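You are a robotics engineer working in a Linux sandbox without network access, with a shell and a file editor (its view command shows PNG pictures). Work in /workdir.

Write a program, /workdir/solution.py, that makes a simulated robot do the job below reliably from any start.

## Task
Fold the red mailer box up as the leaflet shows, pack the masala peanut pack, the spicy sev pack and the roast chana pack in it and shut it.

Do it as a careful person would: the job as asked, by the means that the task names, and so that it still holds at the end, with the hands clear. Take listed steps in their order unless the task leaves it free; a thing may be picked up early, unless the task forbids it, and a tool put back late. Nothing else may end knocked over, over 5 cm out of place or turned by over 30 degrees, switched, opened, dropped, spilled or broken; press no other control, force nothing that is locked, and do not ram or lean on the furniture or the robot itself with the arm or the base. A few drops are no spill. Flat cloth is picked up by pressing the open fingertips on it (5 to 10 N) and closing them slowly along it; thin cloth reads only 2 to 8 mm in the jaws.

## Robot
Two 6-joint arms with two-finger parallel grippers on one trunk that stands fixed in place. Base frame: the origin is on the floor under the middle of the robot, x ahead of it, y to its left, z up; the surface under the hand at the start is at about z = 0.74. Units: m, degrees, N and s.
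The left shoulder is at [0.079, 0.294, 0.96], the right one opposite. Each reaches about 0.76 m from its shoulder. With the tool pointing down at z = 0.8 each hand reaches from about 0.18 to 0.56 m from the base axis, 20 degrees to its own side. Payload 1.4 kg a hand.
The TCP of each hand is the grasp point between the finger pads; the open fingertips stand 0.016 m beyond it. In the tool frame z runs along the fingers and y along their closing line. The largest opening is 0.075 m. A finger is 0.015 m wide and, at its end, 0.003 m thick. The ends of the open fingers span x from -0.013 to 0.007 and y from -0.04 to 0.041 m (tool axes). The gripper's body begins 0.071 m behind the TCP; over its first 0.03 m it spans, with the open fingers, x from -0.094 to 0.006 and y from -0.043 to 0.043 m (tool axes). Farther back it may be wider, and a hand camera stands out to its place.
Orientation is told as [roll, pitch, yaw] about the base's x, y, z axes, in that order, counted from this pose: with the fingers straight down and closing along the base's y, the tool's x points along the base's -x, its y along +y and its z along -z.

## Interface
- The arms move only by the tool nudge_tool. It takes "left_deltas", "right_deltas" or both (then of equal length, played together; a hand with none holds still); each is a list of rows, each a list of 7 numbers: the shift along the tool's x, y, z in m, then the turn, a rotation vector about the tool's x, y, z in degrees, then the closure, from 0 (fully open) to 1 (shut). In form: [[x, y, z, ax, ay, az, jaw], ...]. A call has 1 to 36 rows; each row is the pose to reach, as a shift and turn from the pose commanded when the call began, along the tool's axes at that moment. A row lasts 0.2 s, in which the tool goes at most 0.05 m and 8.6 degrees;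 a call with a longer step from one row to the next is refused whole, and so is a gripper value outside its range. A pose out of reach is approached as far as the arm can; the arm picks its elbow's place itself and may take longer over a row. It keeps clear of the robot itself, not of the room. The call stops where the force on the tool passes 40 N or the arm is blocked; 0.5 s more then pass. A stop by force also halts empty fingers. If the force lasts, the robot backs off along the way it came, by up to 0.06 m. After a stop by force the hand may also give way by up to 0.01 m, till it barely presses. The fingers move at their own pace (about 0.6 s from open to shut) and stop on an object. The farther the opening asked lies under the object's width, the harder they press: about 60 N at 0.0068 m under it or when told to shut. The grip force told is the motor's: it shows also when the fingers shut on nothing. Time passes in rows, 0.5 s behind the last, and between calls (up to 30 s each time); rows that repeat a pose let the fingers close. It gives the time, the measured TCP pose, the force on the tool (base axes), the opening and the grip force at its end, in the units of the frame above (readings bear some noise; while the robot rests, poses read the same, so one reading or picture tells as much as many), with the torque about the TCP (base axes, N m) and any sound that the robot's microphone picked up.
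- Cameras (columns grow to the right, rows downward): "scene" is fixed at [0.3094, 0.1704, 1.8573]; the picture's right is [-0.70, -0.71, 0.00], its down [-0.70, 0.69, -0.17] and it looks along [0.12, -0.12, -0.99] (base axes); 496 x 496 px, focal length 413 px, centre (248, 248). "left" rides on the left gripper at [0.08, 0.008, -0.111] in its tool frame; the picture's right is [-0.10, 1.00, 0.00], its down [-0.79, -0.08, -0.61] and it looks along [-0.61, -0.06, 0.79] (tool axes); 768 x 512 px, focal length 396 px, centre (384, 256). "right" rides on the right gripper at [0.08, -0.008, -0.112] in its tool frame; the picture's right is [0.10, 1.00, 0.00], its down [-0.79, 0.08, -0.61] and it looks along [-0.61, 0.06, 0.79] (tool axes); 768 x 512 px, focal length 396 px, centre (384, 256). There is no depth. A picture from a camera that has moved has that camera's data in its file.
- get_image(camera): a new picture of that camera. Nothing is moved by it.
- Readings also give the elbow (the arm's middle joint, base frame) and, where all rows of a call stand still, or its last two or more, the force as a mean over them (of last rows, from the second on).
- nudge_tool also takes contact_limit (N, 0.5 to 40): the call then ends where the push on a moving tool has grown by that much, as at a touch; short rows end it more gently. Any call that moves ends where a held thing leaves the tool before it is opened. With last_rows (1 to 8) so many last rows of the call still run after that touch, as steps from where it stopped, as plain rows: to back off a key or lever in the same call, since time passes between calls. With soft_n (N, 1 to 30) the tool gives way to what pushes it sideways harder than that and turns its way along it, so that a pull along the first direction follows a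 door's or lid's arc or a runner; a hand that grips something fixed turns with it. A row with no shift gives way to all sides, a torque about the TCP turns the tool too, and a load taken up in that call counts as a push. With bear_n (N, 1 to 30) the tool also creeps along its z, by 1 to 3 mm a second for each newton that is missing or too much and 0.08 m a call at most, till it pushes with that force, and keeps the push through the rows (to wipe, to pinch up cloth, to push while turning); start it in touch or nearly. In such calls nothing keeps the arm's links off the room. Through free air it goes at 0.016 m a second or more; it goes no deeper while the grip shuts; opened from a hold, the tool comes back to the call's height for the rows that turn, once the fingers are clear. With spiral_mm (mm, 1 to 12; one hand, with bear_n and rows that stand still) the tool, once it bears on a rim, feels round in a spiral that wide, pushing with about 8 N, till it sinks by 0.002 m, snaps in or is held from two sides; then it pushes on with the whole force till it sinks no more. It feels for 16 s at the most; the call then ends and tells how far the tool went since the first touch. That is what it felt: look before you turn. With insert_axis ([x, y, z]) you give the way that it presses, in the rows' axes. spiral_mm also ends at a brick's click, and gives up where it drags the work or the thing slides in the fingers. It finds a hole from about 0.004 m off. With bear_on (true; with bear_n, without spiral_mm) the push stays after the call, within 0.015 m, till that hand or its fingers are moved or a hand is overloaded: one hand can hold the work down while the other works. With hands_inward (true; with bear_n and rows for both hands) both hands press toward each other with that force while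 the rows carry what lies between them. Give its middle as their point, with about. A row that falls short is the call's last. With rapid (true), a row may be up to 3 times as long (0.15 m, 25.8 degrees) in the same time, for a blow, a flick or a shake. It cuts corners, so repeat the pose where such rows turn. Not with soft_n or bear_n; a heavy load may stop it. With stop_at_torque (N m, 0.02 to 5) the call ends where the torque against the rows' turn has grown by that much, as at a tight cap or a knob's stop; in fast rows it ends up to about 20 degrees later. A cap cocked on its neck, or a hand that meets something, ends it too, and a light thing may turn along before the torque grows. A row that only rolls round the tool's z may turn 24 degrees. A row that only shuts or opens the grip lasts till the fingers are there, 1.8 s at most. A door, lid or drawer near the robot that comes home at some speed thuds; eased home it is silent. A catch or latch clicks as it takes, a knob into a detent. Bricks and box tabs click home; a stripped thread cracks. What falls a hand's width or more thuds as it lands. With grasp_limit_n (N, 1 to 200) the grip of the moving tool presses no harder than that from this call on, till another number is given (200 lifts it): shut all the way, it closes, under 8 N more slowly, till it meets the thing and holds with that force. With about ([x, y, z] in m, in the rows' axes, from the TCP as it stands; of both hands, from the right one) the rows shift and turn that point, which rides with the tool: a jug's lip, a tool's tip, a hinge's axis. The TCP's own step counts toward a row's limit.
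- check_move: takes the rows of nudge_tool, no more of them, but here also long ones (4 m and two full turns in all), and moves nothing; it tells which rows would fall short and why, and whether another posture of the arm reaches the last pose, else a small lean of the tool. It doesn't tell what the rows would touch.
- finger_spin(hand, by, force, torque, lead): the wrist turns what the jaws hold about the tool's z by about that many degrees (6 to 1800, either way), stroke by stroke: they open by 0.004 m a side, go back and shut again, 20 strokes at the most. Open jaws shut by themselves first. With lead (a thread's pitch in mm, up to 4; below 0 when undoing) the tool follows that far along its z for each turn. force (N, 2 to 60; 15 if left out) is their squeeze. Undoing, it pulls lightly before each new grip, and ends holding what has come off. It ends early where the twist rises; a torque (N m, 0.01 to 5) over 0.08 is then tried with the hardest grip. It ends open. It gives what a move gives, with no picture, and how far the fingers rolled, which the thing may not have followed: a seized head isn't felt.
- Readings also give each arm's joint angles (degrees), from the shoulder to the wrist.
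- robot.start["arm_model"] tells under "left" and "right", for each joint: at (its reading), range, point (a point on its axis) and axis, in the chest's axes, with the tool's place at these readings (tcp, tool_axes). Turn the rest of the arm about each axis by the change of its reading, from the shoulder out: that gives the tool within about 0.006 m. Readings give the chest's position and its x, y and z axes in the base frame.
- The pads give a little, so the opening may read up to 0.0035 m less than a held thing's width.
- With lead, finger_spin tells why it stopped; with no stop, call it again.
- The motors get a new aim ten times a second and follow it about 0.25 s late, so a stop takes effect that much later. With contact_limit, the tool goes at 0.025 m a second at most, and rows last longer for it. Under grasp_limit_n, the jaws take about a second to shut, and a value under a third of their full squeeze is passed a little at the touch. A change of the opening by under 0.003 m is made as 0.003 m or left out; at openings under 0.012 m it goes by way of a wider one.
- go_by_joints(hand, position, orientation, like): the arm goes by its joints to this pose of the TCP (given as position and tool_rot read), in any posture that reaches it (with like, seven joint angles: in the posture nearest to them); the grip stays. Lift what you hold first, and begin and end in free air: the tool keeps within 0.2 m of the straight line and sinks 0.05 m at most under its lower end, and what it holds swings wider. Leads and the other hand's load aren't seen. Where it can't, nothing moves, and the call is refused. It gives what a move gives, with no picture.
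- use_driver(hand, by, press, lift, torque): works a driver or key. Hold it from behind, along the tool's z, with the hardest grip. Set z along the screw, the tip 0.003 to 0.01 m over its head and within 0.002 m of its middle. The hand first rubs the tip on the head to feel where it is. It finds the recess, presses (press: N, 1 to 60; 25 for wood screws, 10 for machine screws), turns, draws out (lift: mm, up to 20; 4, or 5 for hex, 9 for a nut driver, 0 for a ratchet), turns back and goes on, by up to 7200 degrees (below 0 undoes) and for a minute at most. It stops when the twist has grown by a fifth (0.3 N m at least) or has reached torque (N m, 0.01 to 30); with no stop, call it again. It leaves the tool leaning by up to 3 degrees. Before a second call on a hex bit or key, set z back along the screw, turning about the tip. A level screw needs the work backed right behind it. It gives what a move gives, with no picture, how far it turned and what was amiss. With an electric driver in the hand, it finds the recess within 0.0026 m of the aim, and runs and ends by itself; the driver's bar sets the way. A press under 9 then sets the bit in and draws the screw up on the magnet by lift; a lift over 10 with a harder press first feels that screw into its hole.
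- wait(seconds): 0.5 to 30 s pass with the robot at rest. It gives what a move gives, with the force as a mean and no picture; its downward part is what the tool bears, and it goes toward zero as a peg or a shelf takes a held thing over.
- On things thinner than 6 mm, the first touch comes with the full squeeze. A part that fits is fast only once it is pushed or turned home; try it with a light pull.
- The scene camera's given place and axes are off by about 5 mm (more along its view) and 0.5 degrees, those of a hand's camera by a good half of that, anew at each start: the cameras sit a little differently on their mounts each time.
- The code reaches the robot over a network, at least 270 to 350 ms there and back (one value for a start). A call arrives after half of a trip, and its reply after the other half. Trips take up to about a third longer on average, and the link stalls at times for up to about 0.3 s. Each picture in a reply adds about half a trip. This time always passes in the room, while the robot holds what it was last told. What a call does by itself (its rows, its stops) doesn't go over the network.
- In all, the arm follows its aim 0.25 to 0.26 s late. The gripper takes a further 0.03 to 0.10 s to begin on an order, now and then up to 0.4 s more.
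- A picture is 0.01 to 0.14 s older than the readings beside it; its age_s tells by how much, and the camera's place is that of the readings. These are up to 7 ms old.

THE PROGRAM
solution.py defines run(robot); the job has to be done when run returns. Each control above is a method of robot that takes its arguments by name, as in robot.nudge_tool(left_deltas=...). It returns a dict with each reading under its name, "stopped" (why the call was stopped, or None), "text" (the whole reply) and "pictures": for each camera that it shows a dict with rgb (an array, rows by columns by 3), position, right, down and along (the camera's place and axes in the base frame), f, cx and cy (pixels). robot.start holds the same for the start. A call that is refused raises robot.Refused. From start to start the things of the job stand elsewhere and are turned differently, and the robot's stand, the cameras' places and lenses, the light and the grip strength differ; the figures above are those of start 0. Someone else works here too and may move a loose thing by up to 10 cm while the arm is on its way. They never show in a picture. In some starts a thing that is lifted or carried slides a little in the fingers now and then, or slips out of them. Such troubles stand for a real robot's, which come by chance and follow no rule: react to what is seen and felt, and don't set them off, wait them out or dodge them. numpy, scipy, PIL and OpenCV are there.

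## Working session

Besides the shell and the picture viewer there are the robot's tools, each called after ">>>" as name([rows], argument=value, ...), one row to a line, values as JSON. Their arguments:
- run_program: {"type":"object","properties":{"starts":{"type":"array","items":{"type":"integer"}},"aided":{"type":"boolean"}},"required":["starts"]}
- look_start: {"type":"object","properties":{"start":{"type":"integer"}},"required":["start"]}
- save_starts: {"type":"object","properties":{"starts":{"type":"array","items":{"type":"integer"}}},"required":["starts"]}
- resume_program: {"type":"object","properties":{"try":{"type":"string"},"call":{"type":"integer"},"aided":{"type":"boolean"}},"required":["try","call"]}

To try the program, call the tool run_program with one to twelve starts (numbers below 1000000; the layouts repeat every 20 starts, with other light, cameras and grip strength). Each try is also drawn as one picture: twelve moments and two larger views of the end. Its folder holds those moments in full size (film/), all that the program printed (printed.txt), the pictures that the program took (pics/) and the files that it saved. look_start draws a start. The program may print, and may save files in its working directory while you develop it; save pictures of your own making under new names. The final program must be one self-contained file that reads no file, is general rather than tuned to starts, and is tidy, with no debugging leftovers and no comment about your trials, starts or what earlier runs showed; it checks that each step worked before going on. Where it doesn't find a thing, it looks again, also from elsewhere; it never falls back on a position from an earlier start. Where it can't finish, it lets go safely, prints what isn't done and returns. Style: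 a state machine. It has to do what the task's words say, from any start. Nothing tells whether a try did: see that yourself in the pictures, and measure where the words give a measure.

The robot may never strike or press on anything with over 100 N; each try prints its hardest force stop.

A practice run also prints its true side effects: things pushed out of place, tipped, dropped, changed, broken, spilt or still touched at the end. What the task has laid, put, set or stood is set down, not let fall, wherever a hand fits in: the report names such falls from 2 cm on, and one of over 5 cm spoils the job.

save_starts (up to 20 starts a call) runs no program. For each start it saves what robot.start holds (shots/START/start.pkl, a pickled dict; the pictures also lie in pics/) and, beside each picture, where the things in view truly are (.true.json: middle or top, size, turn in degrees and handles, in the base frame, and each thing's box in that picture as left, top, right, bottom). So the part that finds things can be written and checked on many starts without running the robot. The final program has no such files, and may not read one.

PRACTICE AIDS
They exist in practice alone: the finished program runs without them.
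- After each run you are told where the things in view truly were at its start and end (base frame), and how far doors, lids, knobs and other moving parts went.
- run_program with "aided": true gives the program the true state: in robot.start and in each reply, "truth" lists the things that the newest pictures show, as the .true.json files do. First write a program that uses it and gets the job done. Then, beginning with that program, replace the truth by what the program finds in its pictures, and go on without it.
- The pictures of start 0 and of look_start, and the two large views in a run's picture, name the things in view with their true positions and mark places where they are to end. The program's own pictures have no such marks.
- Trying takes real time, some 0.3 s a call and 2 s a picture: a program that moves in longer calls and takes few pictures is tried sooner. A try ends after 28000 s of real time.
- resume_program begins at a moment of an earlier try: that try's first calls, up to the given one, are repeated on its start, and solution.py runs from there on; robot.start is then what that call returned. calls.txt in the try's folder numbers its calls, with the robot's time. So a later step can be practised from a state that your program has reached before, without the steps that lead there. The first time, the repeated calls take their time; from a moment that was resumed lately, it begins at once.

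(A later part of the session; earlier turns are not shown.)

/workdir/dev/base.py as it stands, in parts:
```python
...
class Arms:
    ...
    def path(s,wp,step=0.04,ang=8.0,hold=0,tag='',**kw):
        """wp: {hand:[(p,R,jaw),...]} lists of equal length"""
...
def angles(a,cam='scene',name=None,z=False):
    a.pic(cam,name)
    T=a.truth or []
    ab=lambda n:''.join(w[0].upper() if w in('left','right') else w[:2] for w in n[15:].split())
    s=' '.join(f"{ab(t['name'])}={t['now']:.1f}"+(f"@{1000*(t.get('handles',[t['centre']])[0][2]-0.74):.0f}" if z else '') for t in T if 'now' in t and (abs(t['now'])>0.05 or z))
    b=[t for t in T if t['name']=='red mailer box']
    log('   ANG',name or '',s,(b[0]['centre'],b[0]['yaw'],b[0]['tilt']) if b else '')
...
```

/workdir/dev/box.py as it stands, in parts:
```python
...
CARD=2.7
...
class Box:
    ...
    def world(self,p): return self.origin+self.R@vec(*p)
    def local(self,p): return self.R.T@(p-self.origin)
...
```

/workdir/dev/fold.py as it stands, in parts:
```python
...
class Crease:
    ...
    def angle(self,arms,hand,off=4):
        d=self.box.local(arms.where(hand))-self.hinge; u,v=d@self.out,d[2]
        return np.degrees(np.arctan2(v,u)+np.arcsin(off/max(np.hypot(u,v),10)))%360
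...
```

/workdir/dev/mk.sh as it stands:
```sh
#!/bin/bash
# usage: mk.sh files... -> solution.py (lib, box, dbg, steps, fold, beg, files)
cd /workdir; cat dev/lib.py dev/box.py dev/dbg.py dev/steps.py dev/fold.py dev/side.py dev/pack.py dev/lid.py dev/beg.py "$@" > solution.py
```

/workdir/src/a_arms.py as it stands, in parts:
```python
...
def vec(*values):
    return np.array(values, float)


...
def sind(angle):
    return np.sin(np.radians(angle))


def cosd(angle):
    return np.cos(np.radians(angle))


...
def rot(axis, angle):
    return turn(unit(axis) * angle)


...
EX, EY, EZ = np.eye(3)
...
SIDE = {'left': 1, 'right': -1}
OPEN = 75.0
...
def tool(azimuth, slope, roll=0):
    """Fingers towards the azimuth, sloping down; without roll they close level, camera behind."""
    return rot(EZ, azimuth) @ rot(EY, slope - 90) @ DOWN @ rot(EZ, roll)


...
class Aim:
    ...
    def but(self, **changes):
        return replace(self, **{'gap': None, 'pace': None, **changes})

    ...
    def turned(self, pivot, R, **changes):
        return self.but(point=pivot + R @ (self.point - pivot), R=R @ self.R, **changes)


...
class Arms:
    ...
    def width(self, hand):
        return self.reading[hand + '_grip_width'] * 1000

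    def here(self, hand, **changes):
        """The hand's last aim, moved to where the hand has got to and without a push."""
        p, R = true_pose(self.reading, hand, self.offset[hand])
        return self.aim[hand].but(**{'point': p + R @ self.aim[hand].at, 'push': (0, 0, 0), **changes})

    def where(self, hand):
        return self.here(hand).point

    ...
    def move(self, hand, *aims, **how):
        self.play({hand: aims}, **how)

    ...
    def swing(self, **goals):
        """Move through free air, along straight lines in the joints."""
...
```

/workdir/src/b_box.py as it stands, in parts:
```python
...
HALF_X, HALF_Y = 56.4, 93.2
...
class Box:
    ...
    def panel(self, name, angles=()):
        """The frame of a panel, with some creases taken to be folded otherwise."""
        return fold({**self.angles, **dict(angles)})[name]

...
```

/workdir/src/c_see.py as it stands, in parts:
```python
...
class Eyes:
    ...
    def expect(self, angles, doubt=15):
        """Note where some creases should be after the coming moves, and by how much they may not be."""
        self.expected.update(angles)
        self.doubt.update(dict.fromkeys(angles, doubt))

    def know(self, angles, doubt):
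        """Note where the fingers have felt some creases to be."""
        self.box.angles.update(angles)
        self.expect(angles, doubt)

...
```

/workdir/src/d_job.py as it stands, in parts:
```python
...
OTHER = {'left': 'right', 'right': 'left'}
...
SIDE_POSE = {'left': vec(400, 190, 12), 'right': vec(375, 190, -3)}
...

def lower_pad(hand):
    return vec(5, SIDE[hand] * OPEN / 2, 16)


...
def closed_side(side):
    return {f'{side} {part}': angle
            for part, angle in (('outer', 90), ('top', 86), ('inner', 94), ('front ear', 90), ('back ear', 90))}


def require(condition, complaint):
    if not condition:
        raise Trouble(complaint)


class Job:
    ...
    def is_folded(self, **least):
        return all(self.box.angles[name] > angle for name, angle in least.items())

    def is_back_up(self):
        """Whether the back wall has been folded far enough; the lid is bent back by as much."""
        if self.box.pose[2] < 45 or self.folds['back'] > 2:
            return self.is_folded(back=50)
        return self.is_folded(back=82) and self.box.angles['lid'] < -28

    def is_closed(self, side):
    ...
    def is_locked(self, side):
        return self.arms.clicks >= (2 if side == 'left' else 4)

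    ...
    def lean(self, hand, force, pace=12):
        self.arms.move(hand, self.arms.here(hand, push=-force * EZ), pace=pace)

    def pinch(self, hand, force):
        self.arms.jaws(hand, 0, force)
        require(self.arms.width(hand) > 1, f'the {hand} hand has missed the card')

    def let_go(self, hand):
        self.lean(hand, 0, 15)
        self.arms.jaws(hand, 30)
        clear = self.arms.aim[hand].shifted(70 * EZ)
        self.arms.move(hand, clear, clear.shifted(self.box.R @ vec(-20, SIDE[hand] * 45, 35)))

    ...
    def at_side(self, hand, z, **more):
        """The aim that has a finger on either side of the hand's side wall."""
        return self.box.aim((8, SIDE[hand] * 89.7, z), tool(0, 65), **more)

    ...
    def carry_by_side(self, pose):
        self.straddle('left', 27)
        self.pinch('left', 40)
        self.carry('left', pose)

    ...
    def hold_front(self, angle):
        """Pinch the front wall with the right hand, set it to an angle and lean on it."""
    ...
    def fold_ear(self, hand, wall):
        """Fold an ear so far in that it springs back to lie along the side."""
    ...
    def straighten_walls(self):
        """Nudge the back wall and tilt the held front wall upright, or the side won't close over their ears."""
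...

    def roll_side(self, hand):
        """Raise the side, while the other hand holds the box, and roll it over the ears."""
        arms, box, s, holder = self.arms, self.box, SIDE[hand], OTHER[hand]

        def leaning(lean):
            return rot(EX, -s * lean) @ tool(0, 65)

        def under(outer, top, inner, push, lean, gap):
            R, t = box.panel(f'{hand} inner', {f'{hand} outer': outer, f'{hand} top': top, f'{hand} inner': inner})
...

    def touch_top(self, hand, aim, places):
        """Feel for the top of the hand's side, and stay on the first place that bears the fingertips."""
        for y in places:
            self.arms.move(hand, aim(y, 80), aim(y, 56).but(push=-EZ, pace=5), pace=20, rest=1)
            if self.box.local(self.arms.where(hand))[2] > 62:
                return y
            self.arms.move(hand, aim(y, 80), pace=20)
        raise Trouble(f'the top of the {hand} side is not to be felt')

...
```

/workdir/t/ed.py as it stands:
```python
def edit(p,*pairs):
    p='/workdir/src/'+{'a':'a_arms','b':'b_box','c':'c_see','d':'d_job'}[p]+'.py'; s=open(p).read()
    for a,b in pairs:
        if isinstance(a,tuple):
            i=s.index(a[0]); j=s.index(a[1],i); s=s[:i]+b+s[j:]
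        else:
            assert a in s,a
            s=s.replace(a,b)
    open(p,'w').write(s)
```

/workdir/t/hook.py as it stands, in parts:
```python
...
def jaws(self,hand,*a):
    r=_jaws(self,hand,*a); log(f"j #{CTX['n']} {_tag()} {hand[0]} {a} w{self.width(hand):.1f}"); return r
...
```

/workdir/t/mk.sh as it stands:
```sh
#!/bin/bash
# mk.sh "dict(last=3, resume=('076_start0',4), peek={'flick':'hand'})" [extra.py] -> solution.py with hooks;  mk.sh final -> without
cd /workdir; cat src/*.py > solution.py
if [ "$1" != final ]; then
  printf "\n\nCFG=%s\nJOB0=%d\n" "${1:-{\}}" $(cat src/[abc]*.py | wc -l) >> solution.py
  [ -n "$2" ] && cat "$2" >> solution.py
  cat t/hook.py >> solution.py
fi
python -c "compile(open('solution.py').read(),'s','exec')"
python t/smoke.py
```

```bash
cd /workdir; python - <<'E'
import sys
sys.path.insert(0,'t')
from ed import edit
s=open('src/d_job.py').read()
a=s.index("    def roll_side(self, hand):"); b=s.index("    def touch_top(self")
new='''    def raise_side(self, hand):
        """Tip the held box, get under the flat side, raise it and bend its inner wall over the ears."""
        arms, box, s, holder = self.arms, self.box, SIDE[hand], OTHER[hand]

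        def under(outer, top, inner, push, lean, gap):
            R, t = box.panel(f'{hand} inner', {f'{hand} outer': outer, f'{hand} top': top, f'{hand} inner': inner})
            return box.aim(R @ vec(0, s * 210, -5) + t, leaning_out(hand, lean), push * R[:, 2],
                           at=(0, -s * gap / 2, 16), gap=gap)

        level, low = arms.here(holder), leaning_out(hand, 52)
        arms.swing(**{hand: [box.aim((20, s * 275, 70), low, gap=0)]})
        arms.move(holder, level, level.turned(box.world((0, -s * HALF_Y, 0)), rot(box.R @ EX, s * 13)), pace=15)
        arms.move(hand, box.aim((0, s * 255, 38), low), box.aim((0, s * 205, 32), low), pace=20)
        arms.move(holder, level, level.but(push=-15 * EZ), pace=15)
        arms.move(hand, *[under(a, 8, 8, 1.6, np.interp(a, (30, 90), (52, 15)), np.interp(a, (55, 90), (0, OPEN)))
                          for a in np.linspace(25, 90, 6)], pace=20)
        arms.move(hand, *[under(90, top, 13, 2.5, lean, OPEN) for top, lean in ((25, 8), (45, 3), (65, 0))], pace=15)
        arms.move(hand, self.astride(hand, 43, 68, 75, 90, 2.5), self.astride(hand, 44, 52, 72, 110, 2.5), pace=8)

    def raise_side_again(self, hand):
        """Push a side that has sprung half open upright with the outer finger, and set the other on its inner wall."""
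        s, first = SIDE[hand], np.clip(self.box.angles[f'{hand} outer'] - 20, 15, 60)

        def behind(angle, radius=57, push=0):
            along, normal = vec(0, s * cosd(angle), sind(angle)), vec(0, -s * sind(angle), cosd(angle))
            return self.box.aim(vec(8, s * HALF_Y, CARD / 2) + radius * along - 2 * normal,
                                leaning_out(hand, np.interp(angle, (35, 90), (54, 12))), push * normal,
                                at=(0, s * OPEN / 2, 16), gap=OPEN)

        self.arms.swing(**{hand: [behind(first, 140)]})
        self.arms.move(hand, behind(first), *[behind(angle, push=2) for angle in np.linspace(first + 15, 90, 5)],
                       pace=15)
        self.arms.move(hand, self.astride(hand, 42, 66, 54, 110), self.astride(hand, 44, 52, 54, 110, 2.5), pace=8)

    def astride(self, hand, y, z, gap, angle, push=0):
        """The aim that has the inner fingertip at a place in the box, pushing on a wall that is bent by an angle."""
        s = SIDE[hand]
        return self.box.aim((8, s * y, z), tool(0, 65), push * vec(0, -s * cosd(angle), -sind(angle)),
                            at=(0, -s * gap / 2, 16), gap=gap)

    def roll_side(self, hand):
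        """Sweep the inner wall down and close the fingers on the whole side."""
        arms = self.arms
        arms.move(hand, *[self.astride(hand, *row) for row in (
            (46, 46, 56, 117, 2.5), (51, 36, 47, 130, 2.5), (55, 28, 42, 141, 2.5), (60, 19, 37, 151, 2),
            (66, 11, 31, 159, 2))], pace=4, rest=1)
        arms.move(hand, self.astride(hand, 76, 10, 18, 170, 2), self.astride(hand, 85, 10, 9.6, 180).but(gap=0),
                  pace=4, rest=2)
        arms.move(hand, self.at_side(hand, 12))
        thickness = arms.width(hand)
        arms.jaws(hand, thickness + 14)
        require(6 < thickness < 11, f'the {hand} side does not close')

    def seat_tabs(self, hand):
        """Pinch the side lightly and lean on it till its tabs click; rocking lets the fingers creep down."""
        arms = self.arms
        for squeeze in (10, 6, 10, 4, 12, 7):
            if self.is_locked(hand):
                break
            arms.move(hand, self.at_side(hand, 34, gap=18), pace=20)
            self.pinch(hand, squeeze)
            for force in (8, 15, 15, 20, 20):
                if self.is_locked(hand) or self.box.local(arms.where(hand))[2] < 12:
                    break
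                self.lean(hand, force, 8)
                if force > 8 and not self.is_locked(hand):
                    aim = arms.here(hand, push=-force * EZ)
                    arms.move(hand, *[aim.turned(aim.point, rot(self.box.R @ EY, a)) for a in (8, -8, 0)], bend=6)
            self.lean(hand, 0, 15)
            arms.jaws(hand, 18)
        arms.jaws(hand, 30 if self.is_locked(hand) else 55)
        arms.move(hand, self.at_side(hand, 30), self.at_side(hand, 110))

    def close_side(self, hand):
        """While the other hand holds the box, fold the ears in, roll the side over them and seat it."""
        sprung = self.is_folded(**{f'{hand} outer': 25, f'{hand} inner': 35})
        if hand == 'left':
            self.hold_front(82)
        else:
            self.carry_by_side(SIDE_POSE['right'])
            self.lean('left', 15)
        if not sprung:
            self.fold_ear(hand, 'back')
            self.fold_ear(hand, 'front')
        if hand == 'left':
            self.straighten_walls()
        self.eyes.expect(closed_side(hand))
        self.eyes.expect({'front': 88, 'back': 88}, 1.5)
        (self.raise_side_again if sprung else self.raise_side)(hand)
        self.roll_side(hand)
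        self.seat_tabs(hand)
        if self.is_locked(hand):
            self.eyes.know(closed_side(hand), 0.5)
        self.let_go(OTHER[hand])

'''
open('src/d_job.py','w').write(s[:a]+new+s[b:])
edit('d',
("""def lower_pad(hand):""","""def leaning_out(hand, lean):
    \"\"\"The tool as it comes at the hand's side wall from outside.\"\"\"
    return rot(EX, -SIDE[hand] * lean) @ tool(0, 65)


def lower_pad(hand):"""),
("""        \"\"\"Whether the back wall has been folded far enough; the lid is bent back by as much.\"\"\"
""","""        \"\"\"Whether the back wall has been folded far enough; a lid that is hardly bent back speaks against it.\"\"\"
"""),
("""        return self.is_folded(back=82) and self.box.angles['lid'] < -28
""","""        return self.is_folded(back=82 if self.box.angles['lid'] < -28 else 88)
"""))
E
grep -n "def pick" -A24 src/d_job.py; awk 'length>120 {print FILENAME":"FNR": "length}' src/*.py
t/mk.sh "dict(last=5,tries=2,resume=('114_start56',5,4),peek={'raise_side':'hand','roll_side':'hand'},set='''
self.arms.reading=robot.start; self.arms.unsure=set(HANDS); self.arms.clicks=0; self.arms.gap={h:75. for h in HANDS}
self.arms.sent={h:read_pose(robot.start,h) for h in HANDS}
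self.box.angles.update({'left outer':0,'left top':0,'left inner':0,'left front ear':82,'left back ear':82,'lid':-18,'front':86,'back':85})
self.eyes.expect(closed_side('left')); self.eyes.expect({'front':88,'back':88},12); self.eyes.expect({'lid':-18},12); self.inspect(15)
''')"
```

```text
736:    def pick(self, name):
737-        arms, (place, yaw) = self.arms, self.find_pack(name)
738-        grip = Aim(place + 5 * EZ, pack_grip(place, yaw))
739-        along = rot(EZ, yaw) @ EX * np.sign(grip.R[:, 2] @ rot(EZ, yaw) @ EX)
740-        arms.swing(right=[grip.shifted(90 * EZ - 40 * along, gap=64)])
741-        view = self.eyes.take('right')
742-        again = pack_pose(name, view, view.eye(self.eyes.errors))
743-        if again:
744-            require(np.linalg.norm(again[0] - place) < 15, f'the {name} has been moved')
745-            grip = grip.but(point=again[0] + 5 * EZ)
746-        for aside in (0, 5, -5, 10, -10)[:1 + 2 * self.repeats]:
747-            aim = grip.shifted(aside * np.cross(EZ, along))
748-            arms.move('right', arms.aim['right'].shifted(27 * EZ * bool(aside)), aim.shifted(27 * EZ), aim.but(pace=7),
749-                      pace=25, rest=1)
750-            if arms.where('right')[2] < grip.point[2] + 12:
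751-                break
752-        else:
753-            raise Trouble(f'the fingers do not get down beside the {name}')
754-        arms.jaws('right', 0, 16)
755-        require(abs(arms.width('right') - 41) < 5, f'the {name} is not between the fingers')
756-        arms.move('right', grip.shifted(15 * EZ, pace=8), grip.shifted(110 * EZ), holding=True)
757-
758-    def in_box(self, y, z, **more):
759-        """The aim that leads the right hand into the box, past its lid."""
760-        return self.box.aim((np.interp(z, (20, 80, 125), (3, -4, -30)), y, z), rot(EX, y / 8) @ tool(0, 65), **more)
smoke ok
```

>>> resume_program(try="112_start56", call=205, aided=true)

```text
start 56: the program ran to its end; ended at 565 s after 70 calls; force stops 1, the hardest at 47 N; side effects: none; picture: runs/115_start56/film.png
truly, at the start (base frame, m): red mailer box middle [0.371, 0.199, 0.741], turned -117.0 degrees; masala peanut pack middle [0.368, -0.134, 0.757], turned -118.0 degrees; red mailer box inside top [0.375, 0.197, 0.743], turned -117.0 degrees; spicy sev pack middle [0.437, -0.166, 0.757], turned -115.0 degrees; roast chana pack middle [0.506, -0.198, 0.757], turned -112.0 degrees; red mailer box front wall middle [0.292, 0.239, 0.741], turned to 0.0 degrees (shut 90.0, open 0.0); red mailer box back wall middle [0.45, 0.158, 0.741], turned to -0.0 degrees (shut 90.0, open 0.0); red mailer box right outer wall middle [0.313, 0.087, 0.741], turned to -0.0 degrees (shut 90.0, open 0.0); red mailer box right front ear middle [0.241, 0.137, 0.741], turned to -0.0 degrees (shut 90.0, open 0.0); red mailer box left outer wall middle [0.429, 0.311, 0.741], turned to -0.0 degrees (shut 90.0, open 0.0); red mailer box left front ear middle [0.346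, 0.341, 0.741], turned to -0.0 degrees (shut 90.0, open 0.0); red mailer box right back ear middle [0.396, 0.056, 0.741], turned to 0.0 degrees (shut 90.0, open 0.0); red mailer box right wall top middle [0.297, 0.055, 0.741], turned to 0.0 degrees (shut 90.0, open 0.0); red mailer box left back ear middle [0.502, 0.261, 0.741], turned to 0.0 degrees (shut 90.0, open 0.0); red mailer box left wall top middle [0.446, 0.342, 0.741], turned to 0.0 degrees (shut 90.0, open 0.0); red mailer box right inner wall middle [0.281, 0.023, 0.741], turned to 0.0 degrees (shut 90.0, open 0.0)
truly, at the end (base frame, m): red mailer box middle [0.426, 0.152, 0.741], turned -82.0 degrees; masala peanut pack middle [0.368, -0.134, 0.757], turned -118.0 degrees; red mailer box inside top [0.43, 0.153, 0.743], turned -82.0 degrees; spicy sev pack middle [0.437, -0.166, 0.757], turned -115.0 degrees; roast chana pack middle [0.506, -0.198, 0.757], turned -112.0 degrees; red mailer box left inner wall middle [0.404, 0.306, 0.803], turned to 48.0 degrees (shut 90.0, open 0.0); red mailer box left wall top middle [0.404, 0.306, 0.768], turned to 24.4 degrees (shut 90.0, open 0.0); red mailer box left lid wing middle [0.525, 0.263, 0.851], turned to 54.3 degrees (shut 90.0, open 0.0); pack tray middle [0.437, -0.166, 0.747], turned -115.0 degrees; red mailer box left back ear middle [0.467, 0.267, 0.777], turned to 43.5 degrees (shut 90.0, open 0.0); red mailer box left outer wall middle [0.409, 0.274, 0.754], turned to 22.0 degrees (shut 90.0, open 0.0); red mailer box left front ear middle [0.38, 0.24, 0.774], turned to 80.9 degrees (shut 90.0, open 0.0); red mailer box right inner wall middle [0.454, -0.043, 0.743], turned to 1.1 degrees (shut 90.0, open 0.0); red mailer box right front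 ear middle [0.375, 0.031, 0.772], turned to -23.2 degrees (shut 90.0, open 0.0); red mailer box lid middle [0.552, 0.17, 0.837], turned to -18.2 degrees (shut 90.0, open 0.0); red mailer box tuck flap middle [0.612, 0.178, 0.894], turned to -1.0 degrees (shut 90.0, open 0.0)
truly, parts that move: red mailer box front wall turns from 90 (shut) to 0 (open) degrees: 0 at the start, -0.1 to 161.1 on the way, 86.7 at the end; red mailer box back wall turns from 90 (shut) to 0 (open) degrees: -0 at the start, -0 to 147.4 on the way, 61.9 at the end; red mailer box right outer wall turns from 90 (shut) to 0 (open) degrees: -0 at the start, -0 to 7.7 on the way, 0 at the end; red mailer box right front ear turns from 90 (shut) to 0 (open) degrees: -0 at the start, -77.2 to 0.1 on the way, -23.2 at the end; red mailer box left outer wall turns from 90 (shut) to 0 (open) degrees: -0 at the start, -0 to 91.2 on the way, 22 at the end; red mailer box left front ear turns from 90 (shut) to 0 (open) degrees: -0 at the start, -77.2 to 157.5 on the way, 80.9 at the end; red mailer box right back ear turns from 90 (shut) to 0 (open) degrees: 0 at the start, -28.1 to 0.1 on the way, -9.3 at the end; red mailer box right wall top turns from 90 (shut) to 0 (open) degrees: 0 at the start, 0 to 2.3 on the way, 1.1 at the end
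Trouble while trying to close the left side: the left side does not close
Trouble while trying to close the left side: the left side does not close
Not done: close the left side, lock the left side, close the right side, lock the right side, fold the right wing, fold the left wing, fold the tuck flap, crease the tuck flap, pack the masala peanut pack, pack the spicy sev pack, pack the roast chana pack, shut the lid
```

```bash
cd /workdir; head -42 runs/115_start56/log.txt | sed -E 's/ (Rfe|Rbe|Ro|Rt|Ri|tuck|Rw)-?[0-9]+(\(-?[0-9]+\))?(~[0-9]+)?//g; s/\[ */[/g; s/  +/ /g' | cut -c1-210
```

```text
s #272 park:125/inspect:128 l at[26 245 205] e[-2 0 0] w75
s #272 park:125/inspect:128 r at[-154 -386 205] e[2 0 0] w75
L #275 inspect:130 slr 0.64 0.81 0.86 0.78 0.87 0.94 0.78 0.90 [408 176 13] d[-16.5 5.2 1.8] front85 back58 lid-19 Lfe82~15 Lbe79(61)~11 Lo43(47) Lt11(15)~13 Li59(48)~13
== 4 close the left side #275 t426 real461
s #276 hover:137/hold_front:448 r at[-77 -54 121] e[-4 1 0] w52
L #278 confirm:133/hover:138 sr 0.95 [409 176 12] d[-15.9 5.2 1.2] Lfe82~15 Lbe77~8 Lt10(15)~9 Li57(48)~9
m #279 hold_front:449/close_side:571 r at[-61 -54 36] e[0 1 3] w52
j #280 pinch:159/hold_front:450 r (0, 30) w2.4
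m #281 lean:156/hold_front:451 r at[-65 -57 30] e[-3 -3 -4] w2
s #282 straighten_walls:489/close_side:579 l at[88 150 46] e[-2 0 1] w0
m #283 straighten_walls:490/close_side:579 l at[59 78 36] e[-1 2 0] w0
m #284 straighten_walls:491/close_side:579 l at[39 189 68] e[-1 -1 -2] w0
m #285 straighten_walls:492/close_side:579 r at[-62 -57 31] e[-3 -3 -4] w2
s #286 raise_side_again:523/close_side:582 l at[6 223 53] e[-2 1 -2] w75
m #287 raise_side_again:524/close_side:582 l at[9 94 59] e[1 -1 0] w75
 SEE #288 raise_side_again:524/close_side:582 [423. 170. 10. 1.] Li48 Lt15 Lo84 Lbe86 front87 Lfe89 back63 Lw54
m #289 raise_side_again:526/close_side:582 l at[1 54 47] e[-7 10 -5] w54
 SEE #290 raise_side_again:526/close_side:582 [423. 169. 10. 0.] Lt14 Lo73 Li44 Lfe87 Lbe81 front86 back64 Lw54
m #291 roll_side:537/close_side:583 l at[3 99 26] e[-5 33 15] w38
 SEE #292 roll_side:537/close_side:583 [423. 169. 10. 0.] Lt29 Lo51 Li56 Lbe68 Lfe83 front86 Lw54 back64
m #293 roll_side:540/close_side:583 l at[5 112 27] e[-3 27 17] w37
 SEE #294 roll_side:540/close_side:583 [423. 169. 10. 0.] Lt30 Lo49 Li56 Lbe66 Lfe82 front85 Lw54 back64
m #295 roll_side:542/close_side:583 l at[5 117 28] e[-3 27 16] w37
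 SEE #296 roll_side:542/close_side:583 [423. 169. 10. 0.] Lt30 Lo49 Li56 Lbe66 Lfe82 front85 Lw54 back64
j #297 roll_side:544/close_side:583 l (50.8,) w50.8
 PRINT Trouble while trying to close the left side: the left side does not close
== 99 back off #297 t482 real533
j #299 back_off:173 l (60.4,) w60.8
j #301 back_off:173 r (15,) w15.2
m #302 back_off:177 l at[-9 111 197] e[-2 1 -3] w61
m #303 back_off:177 r at[-63 -82 194] e[1 1 -6] w15
s #304 park:125/inspect:128 l at[37 261 206] e[0 -1 1] w74
s #304 park:125/inspect:128 r at[-158 -367 205] e[2 -1 0] w75
L #307 inspect:130/back_off:179 slr 0.54 0.60 0.59 0.90 0.94 0.95 [405 170 14] d[-16.8 5.7 1.7] lid-18 Lfe82~15 Lbe70(61)~12 Lw54 Lo41 Lt12(15)~14 Li55(48)~14
== 4 close the left side #307 t495 real560
s #308 hover:137/hold_front:448 r at[-73 -55 123] e[1 0 2] w52
L #310 confirm:133/hover:138 sr 0.96 [406 169 13] d[-16.3 5.4 1.1] Lfe82~15 Lbe71~9 Lt11(15)~10 Li53(48)~9
m #311 hold_front:449/close_side:571 r at[-62 -52 36] e[-1 3 3] w52
j #312 pinch:159/hold_front:450 r (0, 30) w2.4
m #313 lean:156/hold_front:451 r at[-65 -55 32] e[-4 -2 -4] w2
s #314 straighten_walls:489/close_side:579 l at[88 149 46] e[-2 -1 1] w0
m #315 straighten_walls:490/close_side:579 l at[57 76 36] e[-3 0 0] w0
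```

```bash
cd /workdir && mkdir -p keep/src_115 && cp src/*.py keep/src_115/ && wc -l src/*.py && cat t/mk.sh && sed -n 1,330p src/d_job.py
```

```text
  321 src/a_arms.py
   80 src/b_box.py
  472 src/c_see.py
  981 src/d_job.py
 1854 total
#!/bin/bash
# mk.sh "dict(last=3, resume=('076_start0',4), peek={'flick':'hand'})" [extra.py] -> solution.py with hooks;  mk.sh final -> without
cd /workdir; cat src/*.py > solution.py
if [ "$1" != final ]; then
  printf "\n\nCFG=%s\nJOB0=%d\n" "${1:-{\}}" $(cat src/[abc]*.py | wc -l) >> solution.py
  [ -n "$2" ] && cat "$2" >> solution.py
  cat t/hook.py >> solution.py
fi
python -c "compile(open('solution.py').read(),'s','exec')"
python t/smoke.py


# ------------------------------------------------------------------------------- ways to stand

OTHER = {'left': 'right', 'right': 'left'}
HOME = {'left': Aim((390, 440, 945), tool(-62, 62), gap=OPEN), 'right': Aim((330, -215, 945), tool(62, 60), gap=OPEN)}

# Where the box is put so that the arms reach what they fold: x, y and yaw.
TURNING_PLACE = vec(390, 190)
WALL_POSE = vec(410, 114, 93)
SIDE_POSE = {'left': vec(400, 190, 12), 'right': vec(375, 190, -3)}
FLAP_POSE = {'left': vec(412, 70, 28), 'right': vec(415, 140, -20)}

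# Views of the flat blank from which an arm's errors show best: azimuth, slope, roll and distance.
SURVEY = {'left': ((-80, 55, -20, 370), (-100, 95, 20, 310), (-10, 90, 0, 310), (100, 110, 10, 320)),
          'right': ((90, 55, 0, 390), (60, 50, -90, 340), (50, 70, -20, 320), (110, 35, 90, 370))}
PLACES_IN_BOX = dict(zip(TINTS, (33, -33, 0)))
UPRIGHT, SHUT = {'front': 90, 'back': 90.5}, {'lid': 91, 'tuck': 88}

# The way of the lid down: its angle, that of the tuck flap, and how far along and off the flap the finger is.
# The flap is bent only once the lid's crease resists enough for the lid not to run ahead.
CLOSING = ((-20, 0, 43, 3), (-5, 0, 43, 3), (8, 0, 44, 2), (17, 77, 45, 0), (25, 88, 43, 0), (32, 99, 40, 0),
           (39, 108, 38, 0), (46, 113, 37, 0), (53, 114, 37, 0), (59, 114, 36, 0), (67, 111, 33, 0))


def gaze(point, azimuth, slope, roll, distance):
    """The aim at which a hand's camera has the point in view, clear of the fingers."""
    return Aim(point, tool(azimuth, slope, roll), vec(80, 0, -111) + distance * vec(-sind(26), 0, cosd(26)), gap=OPEN)


def steep(hand, points):
    """The steepest way in which the hand easily points at all these places."""
    azimuth = heading(np.mean(points, 0) - foot(hand))
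    for slope in range(85, 34, -5):
        if all(leeway(hand, Aim(p + z * EZ, tool(azimuth, slope))) > 14 for p in points for z in (0, 40)):
            return tool(azimuth, slope)
    raise Trouble(f'the box is beyond the reach of the {hand} hand')


def scoop(hand, lean, tilt=24, yaw=0):
    """The tool as it comes at the hand's wall from outside, leaning back to get under it."""
    return rot(EZ, SIDE[hand] * yaw) @ rot(EY, SIDE[hand] * lean) @ tool(-90, 90 - tilt)


def leaning_out(hand, lean):
    """The tool as it comes at the hand's side wall from outside."""
    return rot(EX, -SIDE[hand] * lean) @ tool(0, 65)


def lower_pad(hand):
    return vec(5, SIDE[hand] * OPEN / 2, 16)


def pack_grip(place, yaw):
    """The turn with the least sideways lean in which the right hand reaches a lying pack."""
    choices = []
    for azimuth, cost in ((yaw % 180, 0), (yaw % 180 - 180, 12)):
        along = vec(cosd(azimuth), sind(azimuth), 0)
        outward = np.sign(np.cross(along, EZ) @ (place - foot('right')))
        for lean in range(0, 50, 3):
            R = rot(along, -outward * lean) @ tool(azimuth, 65)
            if all(leeway('right', Aim(place + z * EZ, R)) > 8 for z in (0, 80)):
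                choices.append((lean + cost, R))
    if not choices:
        raise Trouble('a pack lies out of reach')
    return min(choices, key=lambda choice: choice[0])[1]


def closed_side(side):
    return {f'{side} {part}': angle
            for part, angle in (('outer', 90), ('top', 86), ('inner', 94), ('front ear', 90), ('back ear', 90))}


def require(condition, complaint):
    if not condition:
        raise Trouble(complaint)


class Job:
    """The moves that fold and pack the box; each step begins and ends with both hands free."""

    def __init__(self, robot):
        self.arms, self.box = Arms(robot), Box(0, 0, 0)
        self.eyes = Eyes(robot, self.arms, self.box)
        self.found, self.pressed, self.packed, self.folds, self.repeats = False, set(), set(), Counter(), 0

    # ---- what has been seen and heard

    def is_at(self, pose, within):
        return np.linalg.norm((self.box.pose - pose) * (1, 1, 1.5)) < within

    def is_folded(self, **least):
        return all(self.box.angles[name] > angle for name, angle in least.items())

    def is_back_up(self):
        """Whether the back wall has been folded far enough; a lid that is hardly bent back speaks against it."""
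        if self.box.pose[2] < 45 or self.folds['back'] > 2:
            return self.is_folded(back=50)
        return self.is_folded(back=82 if self.box.angles['lid'] < -28 else 88)

    def is_closed(self, side):
        outer, top, inner = (self.box.angles[f'{side} {part}'] for part in ('outer', 'top', 'inner'))
        return self.is_locked(side) or (outer > 80 and top + inner > 165)

    def is_locked(self, side):
        return self.arms.clicks >= (2 if side == 'left' else 4)

    def is_square(self, side):
        """Whether a wing will pass inside its side; one that has been squeezed again and again may do with less."""
        least = 78 if 'tuck' in self.pressed else 91 - 2.5 * self.folds[f'{side} wing']
        return self.box.angles[f'{side} wing'] > least

    def is_tuck_in(self):
        return self.is_folded(lid=65, tuck=72)

    def is_ajar(self):
        return self.is_folded(lid=-10, tuck=30) and not self.is_tuck_in()

    def is_shut(self):
        return self.is_tuck_in() and self.is_folded(lid=86)

    # ---- small moves

    def park(self, *hands):
        self.arms.swing(**{hand: [HOME[hand]] for hand in hands or HANDS})

    def inspect(self, slip=5):
        self.park()
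        if self.found:
            self.eyes.look('scene', *HANDS, slip=slip)

    def confirm(self, hand):
        require(self.eyes.look('scene', hand) < 15, 'the box has been moved')

    def hover(self, hand, *aims):
        """Go to a place above the box and make sure that the box is still where it was."""
        self.arms.swing(**{hand: aims})
        self.confirm(hand)

    def press(self, force, confirm=False, **spots):
        """Set the shut fingertips down and lean on them."""
        arms = self.arms
        arms.swing(**{hand: [aim.shifted(45 * EZ, gap=0)] for hand, aim in spots.items()})
        if confirm:
            self.confirm(next(iter(spots)))
        arms.play({hand: [aim.shifted(12 * EZ), aim.shifted(-4 * EZ, push=-EZ, pace=4)]
                   for hand, aim in spots.items()}, pace=15)
        for share in (0.5, 1):
            arms.play({hand: [arms.here(hand, push=-share * force * EZ)] for hand in spots}, pace=12)

    def lift(self, *hands, by=45):
        """Take the weight off the fingertips and raise them."""
        self.arms.play({hand: [self.arms.here(hand).shifted(z * EZ) for z in (0, 12, by)] for hand in hands}, pace=20)

    def lean(self, hand, force, pace=12):
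        self.arms.move(hand, self.arms.here(hand, push=-force * EZ), pace=pace)

    def pinch(self, hand, force):
        self.arms.jaws(hand, 0, force)
        require(self.arms.width(hand) > 1, f'the {hand} hand has missed the card')

    def let_go(self, hand):
        self.lean(hand, 0, 15)
        self.arms.jaws(hand, 30)
        clear = self.arms.aim[hand].shifted(70 * EZ)
        self.arms.move(hand, clear, clear.shifted(self.box.R @ vec(-20, SIDE[hand] * 45, 35)))

    def back_off(self):
        """After trouble: let go, draw the hands out and up, and look at the box afresh."""
        arms, eyes = self.arms, self.eyes
        for hand in HANDS:
            arms.settle(hand)
            arms.jaws(hand, min(OPEN, max(arms.width(hand) + 10, 15)))
        for hand in HANDS:
            here = arms.here(hand)
            out = here.shifted(-50 * here.R[:, 2])
            arms.move(hand, out, out.shifted(max(0, TABLE + 200 - out.point[2]) * EZ), pace=20)
        eyes.doubt.update({name: max(doubt, 12) for name, doubt in eyes.doubt.items() if doubt > 2})
        self.inspect(slip=15)

    # ---- finding the box and bringing it where it is needed

    def find_blank(self):
        self.park()
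        for camera in ('scene', *HANDS):
            try:
                return self.eyes.find_blank(camera)
            except Trouble:
                continue
        raise Trouble('no camera shows the flat box')

    def survey(self):
        """Look at the blank from all round, which shows how each arm and its camera are off."""
        self.find_blank()
        for hand in HANDS:
            views = []
            for view in SURVEY[hand]:
                aim = gaze(self.box.origin, *view)
                if leeway(hand, aim) > 2:
                    self.arms.swing(**{hand: [aim]})
                    self.eyes.look(hand, slip=8)
                    views.append(self.eyes.views[hand])
            require(views, f'the box is beyond the reach of the {hand} hand')
            self.eyes.find_fingers(views)
            self.park(hand)
        self.found = True

    def shove(self, poses):
        """Slide and turn the flat blank through these poses under two pressing fingertips."""
        box = self.box
        poses = np.vstack([box.pose] + [np.linspace(a, b, 2 + int(np.linalg.norm((b - a) * (1, 1, 2)) / 20))[1:]
                                        for a, b in zip([box.pose] + poses, poses)])
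        grip = rot(EZ, -(box.pose[2] + poses[-1, 2]) / 2) @ vec(0, 105, 0)
        tracks = {hand: np.array([Box(*pose).world(SIDE[hand] * grip + CARD * EZ) for pose in poses])
                  for hand in HANDS}
        self.press(12, True, **{hand: Aim(track[0], steep(hand, track)) for hand, track in tracks.items()})
        self.arms.play({hand: [self.arms.aim[hand].shifted((p - track[0]), push=12 * (0.5 * unit(way) - EZ))
                               for p, way in zip(track, np.gradient(track, axis=0))]
                        for hand, track in tracks.items()}, pace=60)
        self.lift(*HANDS)
        box.place(*poses[-1])
        self.eyes.look('scene', 'left', slip=20)

    def place_blank(self):
        """Turn the blank in strokes, clear of the tray, till its lid points to the left."""
        for _ in range(6):
            if self.is_at(WALL_POSE, 14):
                return
            now, left = self.box.pose[2], WALL_POSE[2] - self.box.pose[2]
            then = now + np.clip(left + np.clip(left, -5, 5), -55, 55)
            poses = [vec(*TURNING_PLACE, now + 1), vec(*TURNING_PLACE, min(then, 80))] if now < 70 else []
            self.shove(poses + [vec(*WALL_POSE[:2], then)] * int(then > 80))

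    def carry(self, hand, goal):
        """Slide the box to a pose by the wall that the hand pinches."""
        box, held = self.box, self.arms.aim[hand]
        grip, R = box.local(held.point), box.R.T @ held.R
        self.arms.move(hand, *[Box(*pose).aim(grip, R) for pose in np.linspace(box.pose, goal, 7)[1:]],
                       pace=25, bend=6)
        box.place(*goal)
        self.eyes.look('scene', OTHER[hand], slip=10, tilt=1)

    def carry_by_front(self, pose):
        arms, box, R, grip = self.arms, self.box, rot(EY, -11) @ tool(-90, 84), vec(-64, 25, 38)
        over = [box.aim((130, 0, 270), tool(-90, 60))] * int(box.pose[2] > 45)
        self.hover('left', *over, box.aim(grip + (10, 0, 190), tool(-90, 66)), box.aim(grip + (-8, 0, 120), R, gap=60))
        arms.move('left', box.aim(grip + (-8, 0, 45), R), box.aim(grip, R), pace=20)
        self.pinch('left', 25)
        self.eyes.expect({'front': 78}, 6)
        self.carry('left', pose)
        arms.jaws('left', 38)
        arms.move('left', box.aim(grip + (-15, 0, 90), R), box.aim(grip + (-10, 60, 170), R))
        if pose[2] > 45:
            arms.swing(left=[box.aim((130, 0, 270), tool(-90, 60))])

    def at_side(self, hand, z, **more):
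        """The aim that has a finger on either side of the hand's side wall."""
        return self.box.aim((8, SIDE[hand] * 89.7, z), tool(0, 65), **more)

    def straddle(self, hand, z):
        aside = self.box.R @ vec(-30, SIDE[hand] * 20, 0)
        self.hover(hand, self.at_side(hand, 170, gap=38).shifted(aside), self.at_side(hand, 95, gap=38))
        self.arms.move(hand, self.at_side(hand, 60), self.at_side(hand, z), pace=20)

    def carry_by_side(self, pose):
        self.straddle('left', 27)
        self.pinch('left', 40)
        self.carry('left', pose)

    def bring_box(self, pose):
        """See to it that the box stands at a pose, by the means that its shape allows."""
        if pose is None or self.is_at(pose, 28) or self.is_tuck_in():
            return
        if self.is_closed('left'):
            self.carry_by_side(pose)
            self.let_go('left')
        elif self.is_folded(front=55):
            self.carry_by_front(pose)
        else:
            self.place_blank()
        self.inspect()
        require(self.is_at(pose, 40), 'the box does not go where it is needed')

    # ---- front and back wall

    def round_wall(self, hand, angle, radius, push=0, lean=52, gap=0):
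        """The aim that has the fingertip behind the hand's wall when that stands at an angle."""
        out = SIDE[hand] * EX
        along, normal = out * cosd(angle) + EZ * sind(angle), EZ * cosd(angle) - out * sind(angle)
        return self.box.aim(HALF_X * out + (0, 20, CARD / 2) + radius * along - 4 * normal, scoop(hand, lean),
                            push * normal, at=lower_pad(hand) if gap else TIP, gap=gap)

    def wall_angle(self, hand):
        """The angle of the hand's wall, from where the fingertip behind it is."""
        x, _, z = self.box.local(self.arms.where(hand)) * (SIDE[hand], 1, 1) - (HALF_X, 0, CARD / 2)
        return (heading((x, z)) + np.degrees(4 / max(np.hypot(x, z), 10))) % 360

    def drive(self, hand, first, last, aim, push):
        """Sweep a wall up to an angle, pushing harder for as long as the finger lags; return the push."""
        for _ in range(4):
            angles = np.linspace(first, last, int(abs(last - first) / 12) + 2)[1:]
            self.arms.move(hand, *[aim(angle, push) for angle in angles], pace=18)
            first = self.wall_angle(hand)
            if last - first < 5 or push >= 12:
                break
            push = min(12, push + 0.16 * (last - first))
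        return push

    def overfold(self, hand, first, push, forces, goal, radius):
        """Fold a wall so far over the base that it springs back to upright."""
        def aim(angle, push, radius=52):
            return self.round_wall(hand, angle, radius, push, np.interp(angle, (90, 150), (52, 30)))

        self.drive(hand, first, 126, aim, push)
        for force in forces:
            self.arms.move(hand, aim(min(self.wall_angle(hand) + 5, 160), force, radius), pace=10)
            if self.wall_angle(hand) > goal + 6 * self.repeats:
                break
        self.arms.move(hand, aim(140, 0), aim(115, 0), self.round_wall(hand, 80, 60),
                       self.round_wall(hand, 50, 110), pace=20)

    def feel_table(self, point, R):
        """Touch the table with the left hand's lower pad, and return the height that it reads there."""
        def aim(z, **more):
            return self.box.aim(point + z * EZ, R, at=lower_pad('left'), **more)

        self.arms.swing(left=[aim(45, gap=OPEN)])
        self.arms.move('left', aim(12), aim(-4, push=-EZ, pace=4), pace=15, rest=1)
        return self.box.local(self.arms.where('left'))[2] * EZ
```

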